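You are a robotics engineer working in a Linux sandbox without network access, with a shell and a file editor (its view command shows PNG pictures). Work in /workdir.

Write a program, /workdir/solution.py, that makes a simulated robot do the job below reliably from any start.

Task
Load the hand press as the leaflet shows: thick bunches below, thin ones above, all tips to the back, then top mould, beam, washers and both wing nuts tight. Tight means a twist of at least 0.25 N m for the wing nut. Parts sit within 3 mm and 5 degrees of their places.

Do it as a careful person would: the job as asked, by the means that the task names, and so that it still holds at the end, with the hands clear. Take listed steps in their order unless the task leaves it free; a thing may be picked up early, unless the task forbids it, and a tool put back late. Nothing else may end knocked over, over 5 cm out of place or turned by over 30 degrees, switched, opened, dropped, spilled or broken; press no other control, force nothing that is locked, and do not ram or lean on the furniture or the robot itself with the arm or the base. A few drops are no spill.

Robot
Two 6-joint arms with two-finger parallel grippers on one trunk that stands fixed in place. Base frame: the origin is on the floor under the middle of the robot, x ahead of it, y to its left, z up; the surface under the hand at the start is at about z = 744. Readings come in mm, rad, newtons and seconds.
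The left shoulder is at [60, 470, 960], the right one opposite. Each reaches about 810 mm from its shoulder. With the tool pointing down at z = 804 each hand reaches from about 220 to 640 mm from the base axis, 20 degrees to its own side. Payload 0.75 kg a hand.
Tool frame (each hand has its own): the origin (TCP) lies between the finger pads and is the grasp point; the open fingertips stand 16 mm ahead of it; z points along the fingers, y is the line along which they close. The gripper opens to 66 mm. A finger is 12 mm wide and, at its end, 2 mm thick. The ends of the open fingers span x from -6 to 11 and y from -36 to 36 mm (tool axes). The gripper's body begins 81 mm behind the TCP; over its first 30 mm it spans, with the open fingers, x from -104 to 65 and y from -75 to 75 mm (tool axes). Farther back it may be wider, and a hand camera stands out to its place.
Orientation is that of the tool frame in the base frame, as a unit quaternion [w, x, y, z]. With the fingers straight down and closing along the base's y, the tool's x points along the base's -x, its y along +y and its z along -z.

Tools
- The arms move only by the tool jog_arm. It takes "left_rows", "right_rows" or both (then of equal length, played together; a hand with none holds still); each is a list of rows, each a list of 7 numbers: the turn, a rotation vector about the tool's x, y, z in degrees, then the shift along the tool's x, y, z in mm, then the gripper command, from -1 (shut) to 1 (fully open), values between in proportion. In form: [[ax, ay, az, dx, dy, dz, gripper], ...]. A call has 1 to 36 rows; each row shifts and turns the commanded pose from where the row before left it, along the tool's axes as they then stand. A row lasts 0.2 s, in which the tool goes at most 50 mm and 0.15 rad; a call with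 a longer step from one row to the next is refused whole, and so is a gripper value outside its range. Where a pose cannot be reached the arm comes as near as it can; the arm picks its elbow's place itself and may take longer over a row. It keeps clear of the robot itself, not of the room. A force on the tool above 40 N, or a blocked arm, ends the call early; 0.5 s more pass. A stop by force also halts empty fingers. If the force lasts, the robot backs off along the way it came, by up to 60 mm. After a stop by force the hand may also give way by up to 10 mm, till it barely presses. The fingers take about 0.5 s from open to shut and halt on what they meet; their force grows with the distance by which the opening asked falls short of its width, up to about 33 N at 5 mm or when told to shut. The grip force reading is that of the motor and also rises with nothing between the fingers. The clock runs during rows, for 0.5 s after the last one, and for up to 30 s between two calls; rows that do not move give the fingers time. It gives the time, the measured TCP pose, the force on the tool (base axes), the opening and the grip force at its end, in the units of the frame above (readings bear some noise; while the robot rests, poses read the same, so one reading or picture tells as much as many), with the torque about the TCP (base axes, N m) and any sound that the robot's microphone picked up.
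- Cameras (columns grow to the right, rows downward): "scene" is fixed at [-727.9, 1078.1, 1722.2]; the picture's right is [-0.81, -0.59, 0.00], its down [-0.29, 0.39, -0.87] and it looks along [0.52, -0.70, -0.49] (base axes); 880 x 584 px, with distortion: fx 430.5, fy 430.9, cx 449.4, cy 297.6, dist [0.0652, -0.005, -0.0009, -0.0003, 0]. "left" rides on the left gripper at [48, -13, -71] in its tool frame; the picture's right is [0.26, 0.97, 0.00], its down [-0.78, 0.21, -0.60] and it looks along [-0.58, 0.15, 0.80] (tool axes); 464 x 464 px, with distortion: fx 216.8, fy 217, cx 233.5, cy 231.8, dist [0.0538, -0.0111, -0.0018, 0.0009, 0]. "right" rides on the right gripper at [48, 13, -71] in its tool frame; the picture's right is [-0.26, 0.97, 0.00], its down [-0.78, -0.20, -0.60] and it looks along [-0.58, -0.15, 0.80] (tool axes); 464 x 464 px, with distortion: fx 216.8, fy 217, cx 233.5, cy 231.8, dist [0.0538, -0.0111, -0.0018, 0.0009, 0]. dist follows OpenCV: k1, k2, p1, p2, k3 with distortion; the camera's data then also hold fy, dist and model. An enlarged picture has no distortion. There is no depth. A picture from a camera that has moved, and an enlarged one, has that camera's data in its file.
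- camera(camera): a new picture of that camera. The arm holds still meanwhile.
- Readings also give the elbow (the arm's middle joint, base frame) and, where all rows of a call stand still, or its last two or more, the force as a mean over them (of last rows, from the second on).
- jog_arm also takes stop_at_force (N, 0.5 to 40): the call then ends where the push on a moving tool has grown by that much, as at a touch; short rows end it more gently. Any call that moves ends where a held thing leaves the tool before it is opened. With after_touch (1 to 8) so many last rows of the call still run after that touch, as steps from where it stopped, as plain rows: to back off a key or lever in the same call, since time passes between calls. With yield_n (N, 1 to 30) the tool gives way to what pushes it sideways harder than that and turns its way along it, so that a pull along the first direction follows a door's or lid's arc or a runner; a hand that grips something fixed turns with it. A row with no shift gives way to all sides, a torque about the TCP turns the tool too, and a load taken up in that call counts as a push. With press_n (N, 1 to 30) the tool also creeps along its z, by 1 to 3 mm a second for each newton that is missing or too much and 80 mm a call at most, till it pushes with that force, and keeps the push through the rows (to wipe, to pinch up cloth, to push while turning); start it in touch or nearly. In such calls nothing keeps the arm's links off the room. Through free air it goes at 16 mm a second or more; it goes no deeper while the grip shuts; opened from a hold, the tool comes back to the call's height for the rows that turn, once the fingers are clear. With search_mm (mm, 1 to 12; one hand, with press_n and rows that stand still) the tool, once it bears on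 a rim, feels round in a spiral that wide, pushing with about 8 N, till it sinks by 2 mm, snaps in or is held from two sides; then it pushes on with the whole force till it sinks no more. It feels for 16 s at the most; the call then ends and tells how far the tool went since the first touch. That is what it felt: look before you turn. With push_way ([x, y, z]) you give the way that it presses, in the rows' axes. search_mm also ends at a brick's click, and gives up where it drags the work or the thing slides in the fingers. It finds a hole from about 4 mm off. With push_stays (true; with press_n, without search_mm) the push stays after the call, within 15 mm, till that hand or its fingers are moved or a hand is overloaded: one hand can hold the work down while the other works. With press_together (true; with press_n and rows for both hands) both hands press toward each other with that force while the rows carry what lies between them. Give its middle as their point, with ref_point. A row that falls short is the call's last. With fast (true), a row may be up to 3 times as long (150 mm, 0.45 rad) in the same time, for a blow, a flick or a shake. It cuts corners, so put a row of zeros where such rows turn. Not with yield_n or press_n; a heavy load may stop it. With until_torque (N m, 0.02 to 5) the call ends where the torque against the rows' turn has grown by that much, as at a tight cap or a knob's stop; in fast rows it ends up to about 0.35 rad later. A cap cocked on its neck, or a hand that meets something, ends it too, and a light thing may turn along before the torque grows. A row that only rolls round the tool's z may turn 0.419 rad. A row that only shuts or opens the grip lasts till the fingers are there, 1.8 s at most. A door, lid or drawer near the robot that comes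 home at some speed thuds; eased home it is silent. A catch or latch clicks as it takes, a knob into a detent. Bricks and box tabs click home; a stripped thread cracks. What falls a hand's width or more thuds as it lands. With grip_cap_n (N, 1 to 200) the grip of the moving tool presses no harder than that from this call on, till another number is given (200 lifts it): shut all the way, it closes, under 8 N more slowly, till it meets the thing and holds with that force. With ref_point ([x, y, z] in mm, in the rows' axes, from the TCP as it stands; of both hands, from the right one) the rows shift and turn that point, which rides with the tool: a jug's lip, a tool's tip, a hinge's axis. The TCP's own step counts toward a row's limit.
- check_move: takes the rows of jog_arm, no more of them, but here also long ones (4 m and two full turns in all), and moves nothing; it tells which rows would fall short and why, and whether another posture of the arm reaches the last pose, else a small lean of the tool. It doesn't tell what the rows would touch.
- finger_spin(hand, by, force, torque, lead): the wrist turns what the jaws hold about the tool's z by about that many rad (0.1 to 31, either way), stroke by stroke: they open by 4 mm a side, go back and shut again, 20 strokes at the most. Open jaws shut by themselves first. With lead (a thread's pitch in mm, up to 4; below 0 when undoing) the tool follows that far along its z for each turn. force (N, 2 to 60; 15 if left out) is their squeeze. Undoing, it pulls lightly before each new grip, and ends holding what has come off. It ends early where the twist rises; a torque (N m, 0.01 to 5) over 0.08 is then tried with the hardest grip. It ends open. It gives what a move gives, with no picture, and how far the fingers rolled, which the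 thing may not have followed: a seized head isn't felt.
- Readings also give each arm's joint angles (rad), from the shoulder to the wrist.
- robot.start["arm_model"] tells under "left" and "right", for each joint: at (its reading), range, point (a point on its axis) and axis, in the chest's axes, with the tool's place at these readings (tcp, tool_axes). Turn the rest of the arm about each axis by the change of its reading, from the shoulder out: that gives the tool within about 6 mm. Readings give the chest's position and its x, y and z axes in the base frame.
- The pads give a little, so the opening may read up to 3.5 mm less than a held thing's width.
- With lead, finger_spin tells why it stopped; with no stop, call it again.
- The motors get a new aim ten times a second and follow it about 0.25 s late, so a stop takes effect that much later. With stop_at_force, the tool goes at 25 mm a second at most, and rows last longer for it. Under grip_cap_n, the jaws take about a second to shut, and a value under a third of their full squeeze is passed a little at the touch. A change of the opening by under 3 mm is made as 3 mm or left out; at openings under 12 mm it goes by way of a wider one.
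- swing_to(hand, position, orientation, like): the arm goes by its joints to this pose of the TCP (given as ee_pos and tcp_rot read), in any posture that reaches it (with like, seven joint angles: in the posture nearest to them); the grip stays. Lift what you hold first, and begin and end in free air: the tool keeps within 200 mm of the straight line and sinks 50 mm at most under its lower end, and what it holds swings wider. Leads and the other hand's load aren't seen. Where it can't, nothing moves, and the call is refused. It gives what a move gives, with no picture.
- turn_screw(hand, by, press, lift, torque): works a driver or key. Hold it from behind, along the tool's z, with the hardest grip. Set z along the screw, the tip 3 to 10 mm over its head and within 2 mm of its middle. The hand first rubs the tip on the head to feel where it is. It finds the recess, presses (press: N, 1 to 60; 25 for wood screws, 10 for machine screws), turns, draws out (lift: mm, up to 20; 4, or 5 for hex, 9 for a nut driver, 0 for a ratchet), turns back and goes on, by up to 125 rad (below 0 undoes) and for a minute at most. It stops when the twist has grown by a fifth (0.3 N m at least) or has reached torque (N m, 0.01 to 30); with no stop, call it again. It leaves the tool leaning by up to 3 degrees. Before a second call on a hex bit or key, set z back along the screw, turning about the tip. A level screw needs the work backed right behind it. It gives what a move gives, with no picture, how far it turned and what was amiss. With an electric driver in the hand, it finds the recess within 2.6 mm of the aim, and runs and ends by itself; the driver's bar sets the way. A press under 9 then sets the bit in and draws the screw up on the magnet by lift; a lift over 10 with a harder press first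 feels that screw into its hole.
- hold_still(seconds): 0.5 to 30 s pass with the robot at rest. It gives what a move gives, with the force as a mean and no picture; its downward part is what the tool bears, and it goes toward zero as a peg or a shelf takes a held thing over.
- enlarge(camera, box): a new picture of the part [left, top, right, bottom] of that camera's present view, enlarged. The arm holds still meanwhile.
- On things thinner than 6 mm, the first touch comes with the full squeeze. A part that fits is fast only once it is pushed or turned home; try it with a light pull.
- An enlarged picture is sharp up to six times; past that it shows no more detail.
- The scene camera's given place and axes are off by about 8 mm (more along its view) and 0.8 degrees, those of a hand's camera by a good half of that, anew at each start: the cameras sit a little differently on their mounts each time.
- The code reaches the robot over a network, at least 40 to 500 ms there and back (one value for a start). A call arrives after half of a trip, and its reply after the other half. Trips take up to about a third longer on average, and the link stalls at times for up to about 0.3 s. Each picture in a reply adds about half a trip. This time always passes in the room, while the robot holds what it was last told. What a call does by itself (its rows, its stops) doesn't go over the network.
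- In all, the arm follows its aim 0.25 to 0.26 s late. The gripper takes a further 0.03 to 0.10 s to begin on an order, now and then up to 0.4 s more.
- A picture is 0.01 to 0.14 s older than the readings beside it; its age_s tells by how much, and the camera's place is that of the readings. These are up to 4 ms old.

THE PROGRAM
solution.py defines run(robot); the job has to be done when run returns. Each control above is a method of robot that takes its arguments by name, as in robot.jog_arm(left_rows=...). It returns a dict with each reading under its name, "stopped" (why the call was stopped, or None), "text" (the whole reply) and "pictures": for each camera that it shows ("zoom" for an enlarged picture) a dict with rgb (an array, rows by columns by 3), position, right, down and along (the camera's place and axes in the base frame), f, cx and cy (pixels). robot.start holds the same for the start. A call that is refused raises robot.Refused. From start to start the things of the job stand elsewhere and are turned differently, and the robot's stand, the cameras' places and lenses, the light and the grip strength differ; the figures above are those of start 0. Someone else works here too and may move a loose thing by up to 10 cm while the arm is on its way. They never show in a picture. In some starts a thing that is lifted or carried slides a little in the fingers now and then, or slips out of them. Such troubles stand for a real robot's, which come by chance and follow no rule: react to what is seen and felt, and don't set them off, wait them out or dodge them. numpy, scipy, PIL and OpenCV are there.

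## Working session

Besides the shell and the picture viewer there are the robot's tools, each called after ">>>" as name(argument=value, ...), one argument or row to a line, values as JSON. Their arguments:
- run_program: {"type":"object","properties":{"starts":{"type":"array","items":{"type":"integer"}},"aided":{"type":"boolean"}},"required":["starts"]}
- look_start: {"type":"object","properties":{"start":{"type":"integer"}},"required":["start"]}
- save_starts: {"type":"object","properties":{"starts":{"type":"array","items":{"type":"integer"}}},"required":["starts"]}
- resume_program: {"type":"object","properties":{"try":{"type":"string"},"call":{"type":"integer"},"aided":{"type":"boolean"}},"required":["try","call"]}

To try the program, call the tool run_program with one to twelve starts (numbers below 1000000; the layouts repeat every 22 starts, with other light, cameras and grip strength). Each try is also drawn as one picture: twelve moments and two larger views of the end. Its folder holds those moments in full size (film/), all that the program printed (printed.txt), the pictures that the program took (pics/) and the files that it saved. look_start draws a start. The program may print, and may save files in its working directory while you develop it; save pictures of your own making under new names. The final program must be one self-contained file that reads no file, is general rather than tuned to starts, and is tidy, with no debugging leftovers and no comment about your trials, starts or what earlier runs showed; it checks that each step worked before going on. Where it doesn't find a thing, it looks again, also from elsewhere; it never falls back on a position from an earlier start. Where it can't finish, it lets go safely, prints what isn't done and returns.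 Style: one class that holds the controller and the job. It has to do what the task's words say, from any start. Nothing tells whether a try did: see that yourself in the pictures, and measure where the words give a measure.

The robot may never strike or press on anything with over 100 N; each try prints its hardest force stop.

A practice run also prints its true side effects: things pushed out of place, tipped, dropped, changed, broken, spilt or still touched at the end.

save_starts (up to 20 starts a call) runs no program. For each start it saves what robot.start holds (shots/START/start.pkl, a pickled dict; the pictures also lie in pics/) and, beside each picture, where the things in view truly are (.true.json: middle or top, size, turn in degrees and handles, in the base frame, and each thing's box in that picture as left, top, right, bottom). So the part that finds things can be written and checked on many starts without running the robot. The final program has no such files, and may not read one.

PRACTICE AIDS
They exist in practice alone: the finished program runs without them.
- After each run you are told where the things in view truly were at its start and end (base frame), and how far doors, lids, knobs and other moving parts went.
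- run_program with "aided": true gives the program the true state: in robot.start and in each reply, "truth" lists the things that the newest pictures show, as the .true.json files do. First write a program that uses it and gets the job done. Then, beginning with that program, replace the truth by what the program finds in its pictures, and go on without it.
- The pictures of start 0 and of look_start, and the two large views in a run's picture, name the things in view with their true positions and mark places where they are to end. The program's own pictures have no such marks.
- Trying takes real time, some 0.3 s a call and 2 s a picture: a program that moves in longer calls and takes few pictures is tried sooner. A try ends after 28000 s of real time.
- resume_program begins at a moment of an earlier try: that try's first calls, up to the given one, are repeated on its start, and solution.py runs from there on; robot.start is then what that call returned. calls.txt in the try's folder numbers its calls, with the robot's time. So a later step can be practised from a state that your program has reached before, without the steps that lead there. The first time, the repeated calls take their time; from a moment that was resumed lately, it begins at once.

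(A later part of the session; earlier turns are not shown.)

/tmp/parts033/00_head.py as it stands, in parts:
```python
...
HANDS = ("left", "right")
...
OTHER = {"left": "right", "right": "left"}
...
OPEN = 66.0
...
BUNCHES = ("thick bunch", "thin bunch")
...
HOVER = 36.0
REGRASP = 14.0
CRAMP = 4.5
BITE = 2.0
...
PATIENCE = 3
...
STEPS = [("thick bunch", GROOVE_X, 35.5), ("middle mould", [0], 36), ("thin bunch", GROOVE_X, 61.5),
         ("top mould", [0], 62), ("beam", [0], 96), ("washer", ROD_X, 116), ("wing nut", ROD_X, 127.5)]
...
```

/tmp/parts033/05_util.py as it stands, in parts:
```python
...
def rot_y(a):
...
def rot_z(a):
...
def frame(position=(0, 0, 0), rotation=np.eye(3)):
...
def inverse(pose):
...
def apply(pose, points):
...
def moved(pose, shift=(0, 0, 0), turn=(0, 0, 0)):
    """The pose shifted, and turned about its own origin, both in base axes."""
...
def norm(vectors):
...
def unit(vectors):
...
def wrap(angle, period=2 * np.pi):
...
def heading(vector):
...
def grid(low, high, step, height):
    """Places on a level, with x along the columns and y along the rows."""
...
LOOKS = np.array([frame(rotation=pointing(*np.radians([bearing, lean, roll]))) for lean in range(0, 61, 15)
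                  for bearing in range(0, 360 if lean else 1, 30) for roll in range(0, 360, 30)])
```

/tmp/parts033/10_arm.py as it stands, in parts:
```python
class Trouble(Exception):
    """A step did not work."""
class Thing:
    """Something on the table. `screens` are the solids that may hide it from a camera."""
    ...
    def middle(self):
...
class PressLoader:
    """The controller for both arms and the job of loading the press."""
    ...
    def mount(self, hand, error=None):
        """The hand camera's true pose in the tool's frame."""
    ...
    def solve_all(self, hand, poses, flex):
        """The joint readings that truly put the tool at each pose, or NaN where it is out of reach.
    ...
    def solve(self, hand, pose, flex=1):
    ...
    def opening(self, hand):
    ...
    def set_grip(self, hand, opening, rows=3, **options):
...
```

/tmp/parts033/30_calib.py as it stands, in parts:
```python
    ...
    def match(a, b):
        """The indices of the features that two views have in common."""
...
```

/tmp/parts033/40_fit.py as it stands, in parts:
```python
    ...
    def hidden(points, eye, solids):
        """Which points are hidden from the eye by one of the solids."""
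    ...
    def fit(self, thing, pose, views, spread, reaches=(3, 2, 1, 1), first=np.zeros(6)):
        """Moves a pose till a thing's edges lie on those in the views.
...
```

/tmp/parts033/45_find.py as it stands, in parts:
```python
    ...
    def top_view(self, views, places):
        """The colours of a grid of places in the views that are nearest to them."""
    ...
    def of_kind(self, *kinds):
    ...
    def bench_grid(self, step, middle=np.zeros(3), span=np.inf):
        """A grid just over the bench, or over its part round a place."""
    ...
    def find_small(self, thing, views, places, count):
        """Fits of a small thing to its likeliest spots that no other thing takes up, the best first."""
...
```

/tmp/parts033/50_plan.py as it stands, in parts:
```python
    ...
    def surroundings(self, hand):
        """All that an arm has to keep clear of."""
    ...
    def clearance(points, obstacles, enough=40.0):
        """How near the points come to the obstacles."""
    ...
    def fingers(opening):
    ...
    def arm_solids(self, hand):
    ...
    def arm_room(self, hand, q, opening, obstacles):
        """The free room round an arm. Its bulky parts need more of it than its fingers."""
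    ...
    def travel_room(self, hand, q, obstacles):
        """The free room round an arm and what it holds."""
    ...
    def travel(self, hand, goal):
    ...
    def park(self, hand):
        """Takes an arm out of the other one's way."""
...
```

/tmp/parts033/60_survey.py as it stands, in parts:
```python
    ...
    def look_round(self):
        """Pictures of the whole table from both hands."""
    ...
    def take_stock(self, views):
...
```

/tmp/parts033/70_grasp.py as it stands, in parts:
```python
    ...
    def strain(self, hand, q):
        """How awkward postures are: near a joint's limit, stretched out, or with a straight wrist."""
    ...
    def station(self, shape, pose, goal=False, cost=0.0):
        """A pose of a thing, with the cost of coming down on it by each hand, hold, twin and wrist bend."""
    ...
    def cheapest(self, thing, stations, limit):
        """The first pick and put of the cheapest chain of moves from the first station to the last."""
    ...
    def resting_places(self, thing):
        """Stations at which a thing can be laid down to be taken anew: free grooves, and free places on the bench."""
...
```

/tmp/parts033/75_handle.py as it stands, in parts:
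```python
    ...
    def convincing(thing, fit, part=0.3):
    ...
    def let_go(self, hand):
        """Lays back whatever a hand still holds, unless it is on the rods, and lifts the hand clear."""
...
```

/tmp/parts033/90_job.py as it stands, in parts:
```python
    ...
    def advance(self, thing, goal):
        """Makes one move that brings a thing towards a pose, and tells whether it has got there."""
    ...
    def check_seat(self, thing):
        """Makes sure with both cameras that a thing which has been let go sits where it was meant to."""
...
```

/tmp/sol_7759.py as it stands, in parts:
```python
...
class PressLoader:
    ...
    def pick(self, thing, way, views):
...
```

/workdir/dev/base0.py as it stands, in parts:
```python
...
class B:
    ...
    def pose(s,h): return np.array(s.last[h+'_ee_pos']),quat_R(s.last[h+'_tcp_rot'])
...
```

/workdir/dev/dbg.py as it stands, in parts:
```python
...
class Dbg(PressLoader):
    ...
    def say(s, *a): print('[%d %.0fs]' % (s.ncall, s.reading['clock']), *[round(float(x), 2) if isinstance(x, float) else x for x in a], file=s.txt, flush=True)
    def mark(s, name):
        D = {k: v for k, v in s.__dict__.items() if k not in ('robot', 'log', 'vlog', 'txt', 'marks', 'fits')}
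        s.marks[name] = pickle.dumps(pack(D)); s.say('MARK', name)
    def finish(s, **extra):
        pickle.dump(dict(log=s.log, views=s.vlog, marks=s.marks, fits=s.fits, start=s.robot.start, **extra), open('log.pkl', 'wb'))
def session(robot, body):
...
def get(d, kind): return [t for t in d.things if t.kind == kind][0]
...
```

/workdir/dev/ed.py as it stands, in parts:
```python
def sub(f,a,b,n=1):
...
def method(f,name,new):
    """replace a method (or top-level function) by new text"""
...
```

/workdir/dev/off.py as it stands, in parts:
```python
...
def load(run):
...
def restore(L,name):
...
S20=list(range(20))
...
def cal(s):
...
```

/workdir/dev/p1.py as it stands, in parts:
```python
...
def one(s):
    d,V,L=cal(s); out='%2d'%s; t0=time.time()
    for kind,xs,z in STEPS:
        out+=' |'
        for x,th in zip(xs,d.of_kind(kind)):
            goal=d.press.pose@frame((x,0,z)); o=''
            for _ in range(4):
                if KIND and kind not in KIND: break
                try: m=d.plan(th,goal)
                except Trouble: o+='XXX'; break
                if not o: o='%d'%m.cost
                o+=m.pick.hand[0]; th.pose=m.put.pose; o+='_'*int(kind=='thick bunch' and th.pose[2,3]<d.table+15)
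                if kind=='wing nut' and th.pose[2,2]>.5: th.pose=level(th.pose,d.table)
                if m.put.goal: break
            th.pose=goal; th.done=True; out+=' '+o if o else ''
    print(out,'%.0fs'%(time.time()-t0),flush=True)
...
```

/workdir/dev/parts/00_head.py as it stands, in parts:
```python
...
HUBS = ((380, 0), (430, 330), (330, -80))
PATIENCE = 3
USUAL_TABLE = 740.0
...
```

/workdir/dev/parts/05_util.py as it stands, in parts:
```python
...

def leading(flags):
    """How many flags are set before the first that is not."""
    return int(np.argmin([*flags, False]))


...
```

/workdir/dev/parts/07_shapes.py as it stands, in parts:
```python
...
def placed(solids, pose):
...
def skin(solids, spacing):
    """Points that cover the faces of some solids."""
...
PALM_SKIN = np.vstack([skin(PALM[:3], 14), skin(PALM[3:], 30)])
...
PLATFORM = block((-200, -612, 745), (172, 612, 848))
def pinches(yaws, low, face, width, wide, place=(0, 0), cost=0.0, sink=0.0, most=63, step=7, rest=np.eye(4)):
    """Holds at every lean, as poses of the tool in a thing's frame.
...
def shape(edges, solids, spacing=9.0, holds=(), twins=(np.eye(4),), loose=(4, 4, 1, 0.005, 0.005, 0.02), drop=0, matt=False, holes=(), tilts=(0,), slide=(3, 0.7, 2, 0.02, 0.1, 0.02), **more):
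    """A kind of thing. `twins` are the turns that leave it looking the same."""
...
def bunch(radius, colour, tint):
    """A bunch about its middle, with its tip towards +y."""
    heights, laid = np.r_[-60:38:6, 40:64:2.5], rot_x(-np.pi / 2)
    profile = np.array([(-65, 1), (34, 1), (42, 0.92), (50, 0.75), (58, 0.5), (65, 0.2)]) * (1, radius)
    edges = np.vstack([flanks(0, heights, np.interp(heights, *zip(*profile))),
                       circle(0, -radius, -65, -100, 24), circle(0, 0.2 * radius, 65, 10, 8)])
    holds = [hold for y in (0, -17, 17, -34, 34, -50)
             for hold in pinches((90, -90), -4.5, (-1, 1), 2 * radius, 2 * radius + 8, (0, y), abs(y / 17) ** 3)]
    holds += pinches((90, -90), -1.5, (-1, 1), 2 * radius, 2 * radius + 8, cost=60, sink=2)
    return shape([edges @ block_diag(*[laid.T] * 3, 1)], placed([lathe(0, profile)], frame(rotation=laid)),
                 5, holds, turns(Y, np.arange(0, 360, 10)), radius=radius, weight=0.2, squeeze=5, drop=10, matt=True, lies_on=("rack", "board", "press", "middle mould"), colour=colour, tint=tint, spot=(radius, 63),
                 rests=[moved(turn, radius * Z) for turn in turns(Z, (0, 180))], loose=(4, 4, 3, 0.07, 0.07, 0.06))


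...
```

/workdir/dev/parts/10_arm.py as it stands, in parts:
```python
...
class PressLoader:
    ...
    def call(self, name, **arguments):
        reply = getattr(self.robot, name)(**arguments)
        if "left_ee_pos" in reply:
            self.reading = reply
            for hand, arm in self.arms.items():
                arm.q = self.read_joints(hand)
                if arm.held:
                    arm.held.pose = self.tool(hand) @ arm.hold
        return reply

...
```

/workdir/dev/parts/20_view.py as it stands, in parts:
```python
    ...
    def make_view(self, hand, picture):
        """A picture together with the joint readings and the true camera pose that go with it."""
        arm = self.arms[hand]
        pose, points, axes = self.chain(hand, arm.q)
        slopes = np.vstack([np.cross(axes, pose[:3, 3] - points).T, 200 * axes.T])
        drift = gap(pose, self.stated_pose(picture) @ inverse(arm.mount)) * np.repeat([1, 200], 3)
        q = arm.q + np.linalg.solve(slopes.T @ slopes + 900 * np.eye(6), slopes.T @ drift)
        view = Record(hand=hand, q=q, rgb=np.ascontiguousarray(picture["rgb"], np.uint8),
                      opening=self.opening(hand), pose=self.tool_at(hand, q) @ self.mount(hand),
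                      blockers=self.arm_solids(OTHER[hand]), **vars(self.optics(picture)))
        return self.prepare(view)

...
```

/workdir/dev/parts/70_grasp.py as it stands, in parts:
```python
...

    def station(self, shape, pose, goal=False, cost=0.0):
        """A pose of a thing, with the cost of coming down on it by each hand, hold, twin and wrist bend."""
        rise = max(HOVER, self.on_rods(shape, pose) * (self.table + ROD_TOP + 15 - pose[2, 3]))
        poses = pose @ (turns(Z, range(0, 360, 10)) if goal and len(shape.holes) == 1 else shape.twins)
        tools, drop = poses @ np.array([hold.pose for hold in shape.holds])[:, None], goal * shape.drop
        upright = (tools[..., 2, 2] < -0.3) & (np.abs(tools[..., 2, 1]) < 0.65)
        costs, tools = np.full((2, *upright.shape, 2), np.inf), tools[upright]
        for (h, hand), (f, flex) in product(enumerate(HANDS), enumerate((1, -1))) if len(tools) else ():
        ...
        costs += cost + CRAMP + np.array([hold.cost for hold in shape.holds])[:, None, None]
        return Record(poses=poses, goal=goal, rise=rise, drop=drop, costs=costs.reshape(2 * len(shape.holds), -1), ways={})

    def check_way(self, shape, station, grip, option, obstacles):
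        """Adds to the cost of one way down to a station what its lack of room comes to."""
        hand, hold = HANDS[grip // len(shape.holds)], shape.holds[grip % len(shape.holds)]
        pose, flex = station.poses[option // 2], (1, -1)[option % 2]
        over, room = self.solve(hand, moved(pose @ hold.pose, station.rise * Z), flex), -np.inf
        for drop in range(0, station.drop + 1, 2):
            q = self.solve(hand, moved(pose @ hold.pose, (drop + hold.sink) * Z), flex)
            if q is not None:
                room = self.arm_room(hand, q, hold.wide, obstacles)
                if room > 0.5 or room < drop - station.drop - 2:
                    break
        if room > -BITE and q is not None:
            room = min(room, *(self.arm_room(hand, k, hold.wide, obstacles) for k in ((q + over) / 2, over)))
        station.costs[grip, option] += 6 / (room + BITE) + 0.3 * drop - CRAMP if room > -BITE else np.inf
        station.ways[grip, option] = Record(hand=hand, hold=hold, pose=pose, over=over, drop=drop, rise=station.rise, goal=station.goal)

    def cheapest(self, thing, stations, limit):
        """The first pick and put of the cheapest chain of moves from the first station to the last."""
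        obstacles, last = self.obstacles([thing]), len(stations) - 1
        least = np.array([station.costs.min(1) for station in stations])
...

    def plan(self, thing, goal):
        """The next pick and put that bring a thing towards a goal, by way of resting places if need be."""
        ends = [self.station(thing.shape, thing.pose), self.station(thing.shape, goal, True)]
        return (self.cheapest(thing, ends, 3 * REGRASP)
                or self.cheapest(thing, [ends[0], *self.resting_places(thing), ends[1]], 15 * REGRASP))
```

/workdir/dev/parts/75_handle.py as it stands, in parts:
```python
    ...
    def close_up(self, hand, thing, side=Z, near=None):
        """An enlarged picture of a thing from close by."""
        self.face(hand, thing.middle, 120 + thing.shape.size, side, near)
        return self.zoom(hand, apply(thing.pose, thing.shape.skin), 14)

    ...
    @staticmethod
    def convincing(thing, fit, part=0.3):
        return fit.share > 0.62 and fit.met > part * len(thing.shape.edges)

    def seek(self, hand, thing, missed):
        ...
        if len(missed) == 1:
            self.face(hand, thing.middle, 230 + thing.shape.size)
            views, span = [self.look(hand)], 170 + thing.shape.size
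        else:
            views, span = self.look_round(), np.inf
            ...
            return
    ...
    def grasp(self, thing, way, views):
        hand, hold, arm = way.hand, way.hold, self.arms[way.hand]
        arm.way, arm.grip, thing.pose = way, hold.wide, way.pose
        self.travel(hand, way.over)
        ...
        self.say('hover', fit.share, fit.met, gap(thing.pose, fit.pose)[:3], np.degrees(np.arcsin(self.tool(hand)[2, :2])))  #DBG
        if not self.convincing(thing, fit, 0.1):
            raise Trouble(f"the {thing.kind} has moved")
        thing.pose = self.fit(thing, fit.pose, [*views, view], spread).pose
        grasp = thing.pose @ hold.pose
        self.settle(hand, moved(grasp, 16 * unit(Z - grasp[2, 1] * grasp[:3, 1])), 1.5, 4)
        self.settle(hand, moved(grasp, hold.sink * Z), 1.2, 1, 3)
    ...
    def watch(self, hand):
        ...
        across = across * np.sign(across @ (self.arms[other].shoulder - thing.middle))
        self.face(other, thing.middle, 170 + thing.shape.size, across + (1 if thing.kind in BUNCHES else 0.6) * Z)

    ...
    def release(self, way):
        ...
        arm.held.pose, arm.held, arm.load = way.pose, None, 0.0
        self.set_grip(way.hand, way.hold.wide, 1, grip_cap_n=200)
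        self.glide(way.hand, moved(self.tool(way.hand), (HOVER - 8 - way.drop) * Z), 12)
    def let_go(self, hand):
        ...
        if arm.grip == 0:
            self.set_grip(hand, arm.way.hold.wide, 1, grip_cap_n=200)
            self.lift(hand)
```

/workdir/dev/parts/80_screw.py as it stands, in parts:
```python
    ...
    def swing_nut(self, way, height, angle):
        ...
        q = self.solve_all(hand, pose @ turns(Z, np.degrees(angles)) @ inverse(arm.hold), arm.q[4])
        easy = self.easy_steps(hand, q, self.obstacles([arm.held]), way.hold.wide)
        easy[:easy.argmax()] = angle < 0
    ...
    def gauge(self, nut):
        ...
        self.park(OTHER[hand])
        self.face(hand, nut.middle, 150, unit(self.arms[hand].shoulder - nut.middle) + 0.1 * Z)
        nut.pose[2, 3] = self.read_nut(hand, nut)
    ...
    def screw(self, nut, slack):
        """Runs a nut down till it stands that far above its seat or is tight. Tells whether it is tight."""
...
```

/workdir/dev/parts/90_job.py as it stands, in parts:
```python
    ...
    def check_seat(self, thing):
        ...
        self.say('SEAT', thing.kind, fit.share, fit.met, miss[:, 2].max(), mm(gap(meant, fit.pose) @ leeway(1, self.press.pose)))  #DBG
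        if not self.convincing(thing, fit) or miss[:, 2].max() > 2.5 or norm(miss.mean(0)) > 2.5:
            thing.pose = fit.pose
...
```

```bash
cd /workdir/dev; cat > s1.py <<'E'
"""s1.py run..: SEAT measurement of bunches vs truth"""
from off import *
import re
for run in sys.argv[1:]:
    L=load(run); d=restore(L,list(L['marks'])[0]); E={e['n']:e for e in L['log']}
    T0=[t for t in L['start']['truth'] if t['name']=='press beam']; tab=T0[0]['centre'][2]-10
    for l in open(f'/workdir/runs/{run}/log.txt'):
        m=re.match(r'\[(\d+) .*SEAT (th\w+) bunch (\S+) (\S+) (\S+) \[(.*)\]',l)
        if not m: continue
        n=int(m[1]); f=[f for f in L['fits'] if n in f[0]][-1]
        T=[t for k in (n-1,n) for t in E[k]['r'].get('truth',[]) if m[2] in t['name']]
        if not T: continue
        t=min(T,key=lambda t:norm(np.array(t['centre'])-f[2][:3,3]))
        g=np.array(m[6].split(),float)
        print(run[4:],n,m[2],m[3],m[5],g[:4],'true z',t['centre'][2]-tab,'tilt',t.get('tilt'))
E
./py s1.py 033_start3 033_start9 | sed -E 's/ +/ /g'
```

```text
start3 92 thick 0.82 1.25 [ 0.5 -0.6 0.5 9. ] true z 35.0 tilt 116
start3 154 thick 0.83 1.35 [ 0.5 -0.4 0.6 9.6] true z 35.0 tilt 115
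start3 178 thick 0.86 2.03 [-0.2 -0.3 1.7 -2.1] true z 35.0 tilt 11
start3 220 thick 0.85 1.18 [ 0.4 -0.8 0.5 10.7] true z 35.0 tilt 8
start3 244 thick 0.93 0.59 [-0.2 -0.6 0.3 3.2] true z 35.0 tilt 5
start3 269 thick 0.96 0.24 [ 0.4 -0.9 -0. 4. ] true z 35.0 tilt 1
start3 340 thin 0.92 1.12 [-0.1 -0.2 0.8 5.2] true z 61.0 tilt 8
start3 369 thin 0.78 3.99 [-0.4 -0.4 2.9 17.2] true z 63.0 tilt 21
start3 395 thin 0.82 1.13 [-0.2 -1.5 0.8 5.3] true z 61.0 tilt 28
start3 419 thin 0.92 1.06 [-0.7 -1.3 1. 0.6] true z 61.0 tilt 10
start3 448 thin 0.95 0.46 [-0.6 -1. 0.2 4. ] true z 61.0 tilt 2
start3 480 thin 0.95 -0.49 [ 0.1 0. -0.6 1.5] true z 61.0 tilt 3
start9 73 thick 0.81 0.06 [-0.2 -0.7 -0.2 -3.9] true z 36.0 tilt 7
start9 104 thick 0.96 1.07 [-0.3 -1. 0.8 3.2] true z 36.0 tilt 22
start9 128 thick 0.89 0.85 [-0.2 0.2 -0.1 14.3] true z 36.0 tilt 60
start9 154 thick 0.84 1.34 [-0.3 -1.1 0.1 18.9] true z 36.0 tilt 116
start9 177 thick 0.84 1.72 [-0.2 -0.4 1.5 -2.8] true z 36.0 tilt 1
start9 209 thick 0.91 1.57 [-0.4 -0.6 1.1 6.2] true z 36.0 tilt 20
start9 269 thin 0.85 1.99 [-0.1 -2.3 1.8 -2.5] true z 62.0 tilt 6
start9 295 thin 0.96 1.06 [ 0.3 -2.1 0.7 5.1] true z 62.0 tilt 4
start9 319 thin 0.96 1.04 [-0.7 -1. 0.6 6.8] true z 62.0 tilt 39
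start9 344 thin 0.94 0.71 [-0.9 -0.5 0.6 2.1] true z 62.0 tilt 12
start9 369 thin 0.87 0.8 [-0.6 -1.4 0.4 5.9] true z 62.0 tilt 2
start9 394 thin 0.91 0.82 [-0.9 -1.3 0.1 10.3] true z 62.0 tilt 14
start9 424 thin 0.81 3.3 [-0.4 -0.1 1.6 25.3] true z 63.0 tilt 20
start9 461 thin 0.8 0.91 [-0.6 -1.5 0.5 5.3] true z 62.0 tilt 32
```

```bash
cd /workdir/dev; ls /tmp/cal*.pkl | wc -l; ./py - <<'E'
from off import *
for s in S20:
    d,V,L=cal(s)
    for t in d.of_kind(*BUNCHES):
        r=[t.middle[:2]-d.arms[h].shoulder[:2] for h in HANDS]; k=np.argmin(norm(np.array(r)))
        if norm(r[k])>690: print(s,t.kind[:5],t.middle.round(),HANDS[k],norm(r[k]).round(),'tip dir rel radial',np.degrees(wrap(heading(t.pose[:3,1])-heading(r[k]))).round(), (t.middle[2]-d.table).round())
d,V,L=cal(17)
im=d.top_view(V,grid((400,-400),(900,300),1,d.table+10)); cv2.imwrite('/tmp/m.png',np.uint8(im.clip(0,255))[::-1,:,::-1])
E
```

```text
20
0 thin  [638. -48. 754.] right 716.0 tip dir rel radial 148.0 9.0
0 thick [ 738. -303.  757.] right 699.0 tip dir rel radial -11.0 12.0
0 thick [ 712. -207.  759.] right 703.0 tip dir rel radial -48.0 14.0
7 thick [ 713. -241.  745.] right 692.0 tip dir rel radial 1.0 10.0
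11 thick [ 746. -384.  762.] right 691.0 tip dir rel radial 110.0 14.0
15 thick [ 651. -109.  768.] right 693.0 tip dir rel radial -27.0 17.0
17 thick [686. -44. 743.] right 758.0 tip dir rel radial -135.0 11.0
```

View /tmp/m.png

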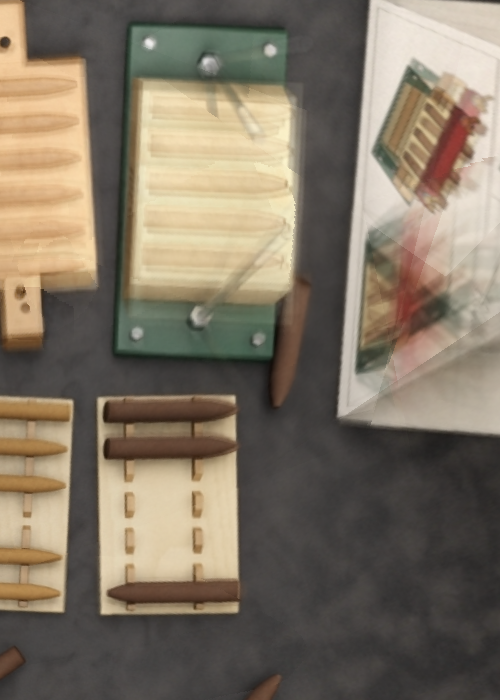

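```bash
cd /workdir/dev; cp -r parts /tmp/parts034; ./py - <<'E'
from ed import *
sub('20','blockers=self.arm_solids(OTHER[hand]),','blockers=[PLATFORM, *self.arm_solids(OTHER[hand])],')
method('50','face','''
    def face(self, hand, thing, range_, side=Z, near=None):
        """Turns a hand's camera on a thing, with a free line of sight and as nearly from the given side as it can."""
        arm, obstacles, fars = self.arms[hand], self.surroundings(hand), np.array([1, 1.25, 1.6, 2.1])
        poses = np.vstack([frame(thing.middle) @ LOOKS @ frame((0.24 * far - 48, 0, 71 - far))
                           for far in (range_ + thing.shape.size) * fars])
        q, eyes = self.solve_all(hand, poses, 1), (poses @ self.mount(hand))[:, :3, 3]
        costs = (5 * norm(unit(eyes - thing.middle) - unit(side)) + 3 * np.repeat(fars, len(LOOKS))
                 + 0.3 * self.strain(hand, q) + 0.3 * np.abs(q - (arm.q if near is None else near)).sum(1))
        top = apply(thing.pose, thing.shape.skin[::1 + len(thing.shape.skin) // 30])
        top[:, 2] = top[:, 2].max()
        screens, best, least, arm.grip = [PLATFORM, *self.obstacles([thing])], None, np.inf, OPEN
        for k in np.argsort(costs):
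            if not costs[k] < least:
                break
            room = self.travel_room(hand, q[k], obstacles)
            cost = costs[k] + max(30 - room, 0) / 3 + 20 * max(self.hidden(top, eyes[k], screens).mean() - 0.15, 0)
            if room > 12 and cost < least:
                best, least = q[k], cost
        if best is None:
            raise Trouble(f"no hand can look at the {thing.kind}")
        self.travel(hand, best)
''')
sub('75','self.face(hand, thing.middle, 120 + thing.shape.size, side, near)','self.face(hand, thing, 120, side, near)')
sub('75','self.face(hand, thing.middle, 230 + thing.shape.size)','self.face(hand, thing, 230)')
sub('75','self.face(other, thing.middle, 170 + thing.shape.size,','self.face(other, thing, 170,')
sub('80','self.face(hand, nut.middle, 150,','self.face(hand, nut, 120,')
# skewed picks
sub('70','def station(self, shape, pose, goal=False, cost=0.0):','def station(self, shape, pose, goal=False, cost=0.0, slant=0.0):')
sub('70','''        upright = (tools[..., 2, 2]''','''        tools = slanted(tools, slant)
        upright = (tools[..., 2, 2]''')
sub('70','Record(poses=poses, goal=goal,','Record(poses=poses, slant=slant, goal=goal,')
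method('70','check_way','''
    def check_way(self, shape, station, grip, option, obstacles):
        """Adds to the cost of one way down to a station what its lack of room comes to."""
        hand, hold = HANDS[grip // len(shape.holds)], shape.holds[grip % len(shape.holds)]
        pose, flex = station.poses[option // 2], (1, -1)[option % 2]
        tool, wide = slanted(pose @ hold.pose, station.slant), hold.wide + 50 * abs(station.slant)
        over, room = self.solve(hand, moved(tool, station.rise * Z), flex), -np.inf
        for drop in range(0, station.drop + 1, 2):
            q = self.solve(hand, moved(tool, (drop + hold.sink) * Z), flex)
            if q is not None:
                room = self.arm_room(hand, q, wide, obstacles)
                if room > 0.5 or room < drop - station.drop - 2:
                    break
        if room > -BITE and q is not None:
            room = min(room, *(self.arm_room(hand, k, wide, obstacles) for k in ((q + over) / 2, over)))
        station.costs[grip, option] += 6 / (room + BITE) + 0.3 * drop - CRAMP if room > -BITE else np.inf
        station.ways[grip, option] = Record(hand=hand, hold=hold, pose=pose, over=over, drop=drop, wide=wide,
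                                            rise=station.rise, slant=station.slant, goal=station.goal)
''')
method('70','plan','''
    def plan(self, thing, goal):
        """The next pick and put that bring a thing towards a goal, by way of resting places if need be.

        A bunch that cannot be taken squarely is taken at a slant, and turns as the fingers shut.
        """
        end = self.station(thing.shape, goal, True)
        move = self.cheapest(thing, [self.station(thing.shape, thing.pose), end], 3 * REGRASP)
        rests = [] if move else self.resting_places(thing)
        for slant in (0, 0.2, -0.2, 0.4, -0.4, 0.6, -0.6) if thing.kind in BUNCHES else (0,):
            move = move or self.cheapest(
                thing, [self.station(thing.shape, thing.pose, slant=slant), *rests, end], 20 * REGRASP)
        return move
''')
sub('05','def leading(flags):','''def slanted(tools, angle):
    """Poses of the tool, turned about the upright through its fingertips."""
    turned = frame(rotation=rot_z(angle)) @ tools
    turned[..., 3] += (tools - turned) @ (0, 0, 8, 1)
    return turned


def leading(flags):''')
sub('75','way, hold.wide, way.pose','way, way.wide, way.pose')
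sub('75','grasp = thing.pose @ hold.pose\n','grasp = slanted(thing.pose @ hold.pose, way.slant)\n        way.pose = grasp @ inverse(hold.pose)\n')
sub('75','self.set_grip(way.hand, way.hold.wide, 1','self.set_grip(way.hand, way.wide, 1')
sub('75','self.set_grip(hand, arm.way.hold.wide, 1','self.set_grip(hand, min(self.opening(hand) + 14, OPEN), 1')
sub('80','way.hold.wide','way.wide')
sub('75','''    def convincing(thing, fit, part=0.3):
        return fit.share > 0.62 and''','''    def convincing(thing, fit, part, share=0.62):
        """Whether a fit meets that part of all a thing's edges, and that share of those in view."""
        return fit.share > share and''')
sub('75','self.convincing(thing, fit, 0.1)','self.convincing(thing, fit, 0.1, 0.52)')
sub('90','''if not self.convincing(thing, fit) or miss[:, 2].max() > 2.5 or norm(miss.mean(0)) > 2.5:''','''if not self.convincing(thing, fit, 0.2, 0.52) or max(miss[:, 2].max(), norm(miss.mean(0)[:2])) > TOLERANCE:''')
sub('00','PATIENCE = 3','PATIENCE = 6\nTOLERANCE = 3.0')
method('90','load','''
    def next_thing(self, kind):
        """The topmost thing of a kind that is still to be loaded. Looks round if none is known."""
        loose = [thing for thing in self.of_kind(kind) if not thing.done]
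        if not loose:
            fits = self.find_small(Thing(kind, None), self.look_round(), self.bench_grid(2), 1)
            if not fits:
                raise Trouble(f"a {kind} is nowhere to be seen")
            loose = [Thing(kind, fits[0].pose)]
            self.things += loose
        return max(loose, key=lambda thing: thing.middle[2])

    def load(self, thing, goal):
        """Brings a thing to its place in the press."""
        if not any(self.advance(thing, goal) for _ in range(5)):
            raise Trouble(f"the {thing.kind} does not get to its place")
        if thing.kind == "wing nut":
            self.screw(thing, 0.6)
        else:
            self.check_seat(thing)
        thing.done = True
''')
method('90','tighten','''
    def tighten(self, nut):
        if not self.screw(nut, -1.5):
            raise Trouble("a wing nut does not get tight")

    def withdraw(self):
        for hand in HANDS:
            self.park(hand)

    def insist(self, step, *arguments):
        """Does a step with free hands, and does it anew where it goes wrong."""
        for attempts_left in range(PATIENCE, -1, -1):
            try:
                for hand in HANDS:
                    self.let_go(hand)
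                return step(*arguments)
            except Trouble as trouble:
                self.say('TROUBLE', trouble)  #DBG
                if not attempts_left:
                    raise trouble

    def run(self):
        """Does the leaflet's steps in their order, or as many of them as it can."""
        to_do = [(kind, frame((x, 0, height))) for kind, places, height in STEPS for x in places]
        to_do = to_do[max(0, sum(t.done for t in self.things) - 1):]  #DBG
        try:
            self.things or (  #DBG
            self.take_stock(self.insist(self.look_round))
            , self.mark('0'))  #DBG
            while to_do:
                kind, place = to_do[0]
                self.insist(self.load, self.insist(self.next_thing, kind), self.press.pose @ place)
                to_do.pop(0)
                self.mark(str(19 - len(to_do)))  #DBG
            first, second = self.of_kind("wing nut")
            for nut in (first, second, first):
                self.insist(self.tighten, nut)
            print("The press is loaded and both wing nuts are tight.")
        except Trouble as trouble:
            undone = [f"loading a {kind}" for kind, _ in to_do] + ["tightening the wing nuts"]
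            print(f"Stopped: {trouble}. Not done: {', '.join(undone)}.")
        try:
            self.insist(self.withdraw)
        except Trouble as trouble:
            print(f"The hands are not clear: {trouble}.")


def run(robot):
    PressLoader(robot).run()
''')
sub('10','''        reply = getattr(self.robot, name)(**arguments)
''','''        try:
            reply = getattr(self.robot, name)(**arguments)
        except self.robot.Refused as refusal:
            raise Trouble(str(refusal)) from refusal
''')
sub('dbg.py',"s.say('MARK', name)","s.say('MARK', name)\n        if name == str(globals().get('LAST')): raise SystemError('last')")
open('t16.py','w').write("LAST=99\ndef run(robot): session(robot,Dbg.run)\n")
sub('p1.py','''                try: m=d.plan(th,goal)
                except Trouble: o+='XXX'; break
''','''                m=d.plan(th,goal)
                if not m: o+='XXX'; break
                if m.pick.slant: o+='S%.1f(%d,y%d)'%(m.pick.slant,m.cost,m.pick.hold.pose[1,3])
''')
E
./py p1.py 17 4 3 0
```

```text
 4 | 39rl 37rl 39rl 30r 43rl 47rr | 16l | 37rl 41rl 34r 28r 23r 20r | 16l | 15l | 16l 18l | XXX 17l 7s
17 | 40rl 47rl 40rl 41rl 43rl XXX | 15l | 38rl 38rl 38rl 39rl 40rl 34r | 17l | 22l | 16l 20l | 15l 18l 12s
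 3 | 38rl 40rl 30r 24r 29r 21r | 17l | 42rl 37r 28r 23r 23r 44r | 37ll | 37lr | 17l 37lr | 15l 34lr 7s
 0 | 43rl 39rl 38rl 40rl 43rl 53r | 15l | 37rl 38rl 38rl 39rl 39rl 180rl | 34ll | 16l | 16l 19l | 15l 19l 15s
```

```bash
cd /workdir/dev; ./py - <<'E'
from off import *
d,V,L=cal(17); t=min(d.of_kind('thick bunch'),key=lambda t:norm(t.middle[:2]-(686,-44))); sh=t.shape; ob=d.obstacles([t])
for sl in (0,.2,-.2,.4,-.4,.6,-.6):
    st=d.station(sh,t.pose,slant=sl); idx=np.argwhere(np.isfinite(st.costs)); print(sl,len(idx))
    out=[]
    for g,o in idx:
        c=st.costs[g,o]; hold=sh.holds[g%len(sh.holds)]; h=HANDS[g//len(sh.holds)]
        tool=slanted(st.poses[o//2]@hold.pose,sl); q=d.solve(h,tool,(1,-1)[o%2]); w=hold.wide+50*abs(sl)
        who=min((d.clearance(apply(tool,np.vstack([d.fingers(w),PALM_SKIN])),placed(x.shape.solids,x.pose)),x.kind) for x in d.things if x is not t)
        out.append((round(d.arm_room(h,q,w,ob),1),round(c),hold.pose[1,3].round(),np.degrees(np.arccos(-tool[2,2])).round(),np.degrees(np.arcsin(tool[2,1])).round(),round(who[0],1),who[1]))
    for o in sorted(out)[::-1][:5]: print('   ',*o)
E
```

```text
0 0
0.2 0
-0.2 2
    -11.1 49 37.0 53.0 -38.0 -5.6 thick bunch
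    -11.6 53 43.0 53.0 38.0 -6.5 thick bunch
0.4 0
-0.4 2
    -10.9 52 42.0 53.0 28.0 -3.7 rack
    -12.7 47 37.0 53.0 -28.0 -8.7 thick bunch
0.6 0
-0.6 0
```

```bash
cd /workdir/dev; ./py - <<'E'
from off import *
d,V,L=cal(17); t=min(d.of_kind('thick bunch'),key=lambda t:norm(t.middle[:2]-(686,-44))); sh=t.shape; ob=d.obstacles(d.of_kind('thick bunch'))
print(d.arms['right'].limits.T, d.table, d.arms['right'].shoulder, d.arms['right'].error[:6])
P=frame(t.middle,rot_z(heading(t.pose[:3,1])-np.pi/2))
for y in (34,40,45):
  H=pinches((90,-90),-4.5,(-1,1),20,28,(0,y),most=78,step=3)
  for sl in (0,-.2,-.4,-.6,-.8):
    out=[]
    for roll in range(-30,31,5):
      T=slanted(P@frame(rotation=rot_y(np.radians(roll)))@np.array([h.pose for h in H]),sl)
      for f in (1,-1):
        q=d.solve_all('right',T,f); o=d.solve_all('right',frame(HOVER*Z)@T,f)
        for k in np.flatnonzero(np.isfinite(q[:,0]+o[:,0])):
            out.append((round(d.arm_room('right',q[k],28+30*abs(sl),ob),1),roll,np.degrees(np.arccos(-T[k,2,2])).round(),q[k][[1,2,4]].tolist(),np.abs(o[k]-q[k]).max().round(1)))
    print(y,sl,len(out),[np.round(np.hstack(o),2) for o in sorted(out)[::-1][:2]])
E
```

```text
[[-3.02 -1.81  0.06 -3.02 -1.81 -3.02]
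 [ 3.02  1.22  3.08  3.02  2.18  3.02]] 732.0280475837185 [  60. -470.  960.] [ 0.01  0.    0.    0.01 -0.02 -0.03]
34 0 0 []
34 -0.2 6 [array([-4.8 , 30.  , 52.  ,  1.21,  0.81,  0.28,  0.1 ]), array([-4.8 , 30.  , 52.  ,  1.21,  0.81, -0.24,  0.1 ])]
34 -0.4 25 [array([-0.2 , 20.  , 51.  ,  1.22,  0.79,  0.29,  0.1 ]), array([-0.2 , 20.  , 51.  ,  1.22,  0.79, -0.25,  0.1 ])]
34 -0.6 29 [array([-2.  ,  5.  , 54.  ,  1.22,  0.82,  0.25,  0.1 ]), array([-2.  ,  5.  , 54.  ,  1.22,  0.82, -0.21,  0.1 ])]
34 -0.8 20 [array([-3.6 , -5.  , 54.  ,  1.21,  0.83,  0.2 ,  0.1 ]), array([-3.6 , -5.  , 54.  ,  1.21,  0.83, -0.16,  0.1 ])]
40 0 0 []
40 -0.2 28 [array([-0.8 , 25.  , 50.  ,  1.22,  0.78,  0.37,  0.1 ]), array([-0.8 , 25.  , 50.  ,  1.22,  0.78, -0.33,  0.1 ])]
40 -0.4 64 [array([ 1.7 , 15.  , 50.  ,  1.22,  0.78,  0.37,  0.1 ]), array([ 1.7 , 15.  , 50.  ,  1.22,  0.78, -0.33,  0.1 ])]
40 -0.6 87 [array([ 1.8 , 15.  , 50.  ,  1.2 ,  0.81,  0.28,  0.1 ]), array([ 1.8 , 15.  , 47.  ,  1.22,  0.75,  0.38,  0.1 ])]
40 -0.8 100 [array([-0.3 , -5.  , 51.  ,  1.21,  0.81,  0.27,  0.1 ]), array([-0.3 , -5.  , 51.  ,  1.21,  0.81, -0.23,  0.1 ])]
45 0 0 []
45 -0.2 49 [array([-0.8 , 25.  , 50.  ,  1.2 ,  0.82,  0.36,  0.1 ]), array([-0.8 , 25.  , 50.  ,  1.2 ,  0.82, -0.32,  0.1 ])]
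45 -0.4 97 [array([ 4.5 , 15.  , 47.  ,  1.21,  0.76,  0.42,  0.1 ]), array([ 4.5 , 15.  , 47.  ,  1.21,  0.76, -0.38,  0.1 ])]
45 -0.6 135 [array([ 6.5 , 10.  , 46.  ,  1.21,  0.75,  0.4 ,  0.1 ]), array([ 6.4 , 10.  , 49.  ,  1.19,  0.82,  0.31,  0.1 ])]
45 -0.8 178 [array([  4.1 , -10.  ,  49.  ,   1.22,   0.77,   0.38,   0.1 ]), array([  4.1 , -10.  ,  49.  ,   1.22,   0.77,  -0.34,   0.1 ])]
```

```bash
cd /workdir/dev; ./py - <<'E'
from ed import *
sub('07','for y in (0, -17, 17, -34, 34, -50)','for y in (0, -17, 17, -34, 34, 43, -50)')
sub('70','50 * abs(station.slant)','30 * abs(station.slant)')
E
./py p1.py
```

```text
 1 | 38rl 41rl 43rl 42rl 25r 21r | 16l | 38rl 38rl 42r 30r 24r 21r | 42ll | 21l | 16l 29l | 45l 20l 9s
 0 | 43rl 39rl 38rl 40rl 43rl 53r | 15l | 37rl 38rl 38rl 39rl 39rl 85rl | 34ll | 16l | 16l 19l | 15l 19l 16s
 2 | 41rl 38rl 38rl 39rl 41rl 57rl | 15l | 37rl 39rl 38rl 38rl 36r 30r | 67l | 17l | 16l 22l | 15l 18l 12s
 3 | 38rl 40rl 30r 24r 29r 21r | 17l | 42rl 37r 28r 23r 23r 44r | 37ll | 37lr | 17l 37lr | 15l 34lr 8s
 4 | 39rl 37rl 39rl 30r 43rl 47rr | 16l | 37rl 41rl 34r 28r 23r 20r | 16l | 15l | 16l 18l | XXX 17l 8s
 5 | 41rl 38rl 39rl 48rl 39rl 35r | 15l | 37rl 38rl 38rl 38rl 29l 29r | 79ll | 22l | 16l 18l | 15l 23l 11s
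 6 | 39rl 37rl 37rl 38rl 40rl 46rl | 14l | 37rl 38rl 42r 31r 24r 21r | 14l | 15l | 16l 17l | 18l 16l 10s
 8 | 45rl 54r 34r 47rr 21r 21r | 90r | 43rl 37r 28r 24r 21r 19r | 69lrr | 44lr | 17l 37lr | 16l 39lr 6s
 7 | 39rl 38rl 38rl 41rl 41rl 45rl | 14l | 37rl 38rl 38rl 47l 32r 26r | 58l | 15l | 16l 17l | 16l 16l 12s
 9 | 41rl 31r 25r 21r 21r 30r | 14l | 37r 29r 24r 21r 19r 19r | 14l | 15l | 16l 17l | 16l 16l 2s
10 | 42rl 40rl 40rl 41rl 38r_l 35r | 14l | 37rl 38rl 34l 38l 32r 26r | 58l | 16l | 16l 17l | 15l 46l 8s
11 | 40rl 38rl 41rl 40rl 48rl 46rr | 15l | 38rl 37rl 30r 25r 21r 21r | 16l | 15l | 16l 19l | 15l 48l 8s
12 | 41rl 42rl 45rl 48rl 50r 32r | 18l | 39rl 40rl 41rl 42rl 36r 30r | 19l | 87lr | 17l 38lr | 21l 36lr 11s
13 | 39rl 37rl 40rl 38rl 38rl 29r | 14l | 37rl 38rl 38rl 30l 33r 31r | 30l | 15l | 16l 17l | 45l 16l 11s
14 | 38r_l 37r_l 38r_l 18l 39r_l 28l | 14l | 38rl 38rl 41l 25l 22l 22l | 15l | 15l | 16l 17l | 15l 15l 8s
16 | 34r 26r 22r 21r 22r 38r | 16r | 30r 25r 21r 19r 19r 19r | 35lr | 16l | 16l 39r | 17l 37lr 2s
15 | 40rl 39rl 39rl 41rl 42rl 51rl | 14l | 37rl 26l 29l 38rl 40rl 30r | 14l | 15l | 16l 17l | 15l 16l 9s
18 | 41rl 46rl 44rl 42r 28r 24r | 22l | 38rl 39rl 40rl 32r 25r 24r | 48ll | 36l | 17l 38lr | 15l 35lr 10s
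17 | 40rl 47rl 40rl 41rl 43rl 120rl | 15l | 38rl 38rl 38rl 39rl 40rl 34r | 17l | 22l | 16l 20l | 15l 18l 14s
19 | 38rl 41rl 31r 24r 22r 21r | 17l | 38rl 36r 28r 25r 21r 19r | 16l | 17l | 16l 37lr | 115ll 22l 4s
```

```bash
cd /workdir/dev; ./py - <<'E'
from ed import *
method('70','plan','''
    def plan(self, thing, goal):
        """The next pick and put that bring a thing towards a goal, by way of resting places if need be.

        A bunch that cannot well be taken squarely is taken at a slant, and turns as the fingers shut.
        """
        start, end = self.station(thing.shape, thing.pose), self.station(thing.shape, goal, True)
        if move := self.cheapest(thing, [start, end], 3 * REGRASP):
            return move
        onward = [*self.resting_places(thing), end]
        move = self.cheapest(thing, [start, *onward], 20 * REGRASP)
        if thing.kind in BUNCHES and not (move and move.cost < 5 * REGRASP):
            for slant in (0.2, -0.2, 0.4, -0.4, 0.6, -0.6):
                start = self.station(thing.shape, thing.pose, cost=15 + 20 * abs(slant), slant=slant)
                move = self.cheapest(thing, [start, *onward], move.cost if move else 20 * REGRASP) or move
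        return move
''')
E
K="thick bunch,thin bunch" ./py p1.py 17 0; python3 build.py t16.py
```

```text
17 | 40rl 47rl 40rl 41rl 43rl 120rl | | 38rl 38rl 38rl 39rl 47r 34r | | | | 13s
 0 | 43rl 39rl 38rl 40rl 43rl 53r | | 37rl 38rl 38rl 39rl 39rl 85rl | | | | 15s
```

```bash
cd /workdir/dev; ./py - <<'E'
from off import *
for s,k,xy in ((17,'thick bunch',(686,-44)),(0,'thin bunch',(638,-48))):
  d,V,L=cal(s); t=min(d.of_kind(k),key=lambda t:norm(t.middle[:2]-xy)); sh=t.shape
  d.things=[x for x in d.things if x is t or x.kind not in ('thick bunch',k)]; ob=d.obstacles([t])
  end=d.station(sh,d.press.pose@frame((87.5,0,35.5)),True); on=[*d.resting_places(t),end]
  for sl in (0,-.2,-.4,-.6,.2,.4,.6):
    m=d.cheapest(t,[d.station(sh,t.pose,slant=sl),*on],999)
    if m:
        w=m.pick; T=slanted(w.pose@w.hold.pose,sl); q=d.solve(w.hand,T,w.over[4])
        print(sl,round(m.cost),w.hold.pose[:3,3],round(w.hold.cost),'roll',np.degrees(np.arcsin(T[2,1])).round(),q,'room',round(d.arm_room(w.hand,q,w.wide,ob),1),d.strain(w.hand,q[None]))
E
```

```text
0 120 [-0.   45.02 14.34] 17 roll -38.0 [ 0.53  1.19  0.82  0.24  0.31 -1.24] room -0.3 [16.67]
-0.2 118 [-0.   45.9  14.08] 17 roll -28.0 [ 0.52  1.2   0.78  0.32  0.37 -1.08] room 1.1 [19.14]
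-0.4 114 [-0.   46.49 13.54] 17 roll -18.0 [ 0.51  1.2   0.81  0.47  0.33 -0.98] room 2.8 [17.94]
-0.6 113 [-0.   46.49 13.54] 17 roll -18.0 [ 0.56  1.19  0.83 -0.21  0.28 -0.15] room 2.6 [16.95]
0 56 [ 0.   25.87  8.06] 2 roll -20.0 [ 0.67  1.07  0.99 -0.41  0.39 -2.06] room 0.8 [2.56]
-0.2 58 [ 0.   25.95  9.18] 1 roll -20.0 [ 0.68  1.13  0.82 -0.34  0.62 -1.98] room 0.7 [5.58]
-0.4 72 [ 0.   42.79 10.1 ] 8 roll -20.0 [ 0.7   1.12  0.78 -0.3   0.77 -1.84] room 0.0 [5.44]
-0.6 111 [ 0.   51.22 10.8 ] 16 roll -20.0 [ 0.7   1.15  0.69 -0.23  0.91 -1.73] room -1.7 [8.94]
0.2 53 [-0.   19.9  14.08] 2 roll 10.0 [ 0.65  1.1   0.9  -0.24  0.49  0.64] room 2.9 [3.38]
0.4 53 [-0.   19.9  14.08] 2 roll 10.0 [0.6  1.09 0.91 0.12 0.46 0.13] room 1.6 [2.97]
0.6 55 [-0.   19.9  14.08] 2 roll 0.0 [ 0.61  1.1   0.88  0.11  0.5  -0.13] room -0.3 [3.53]
```

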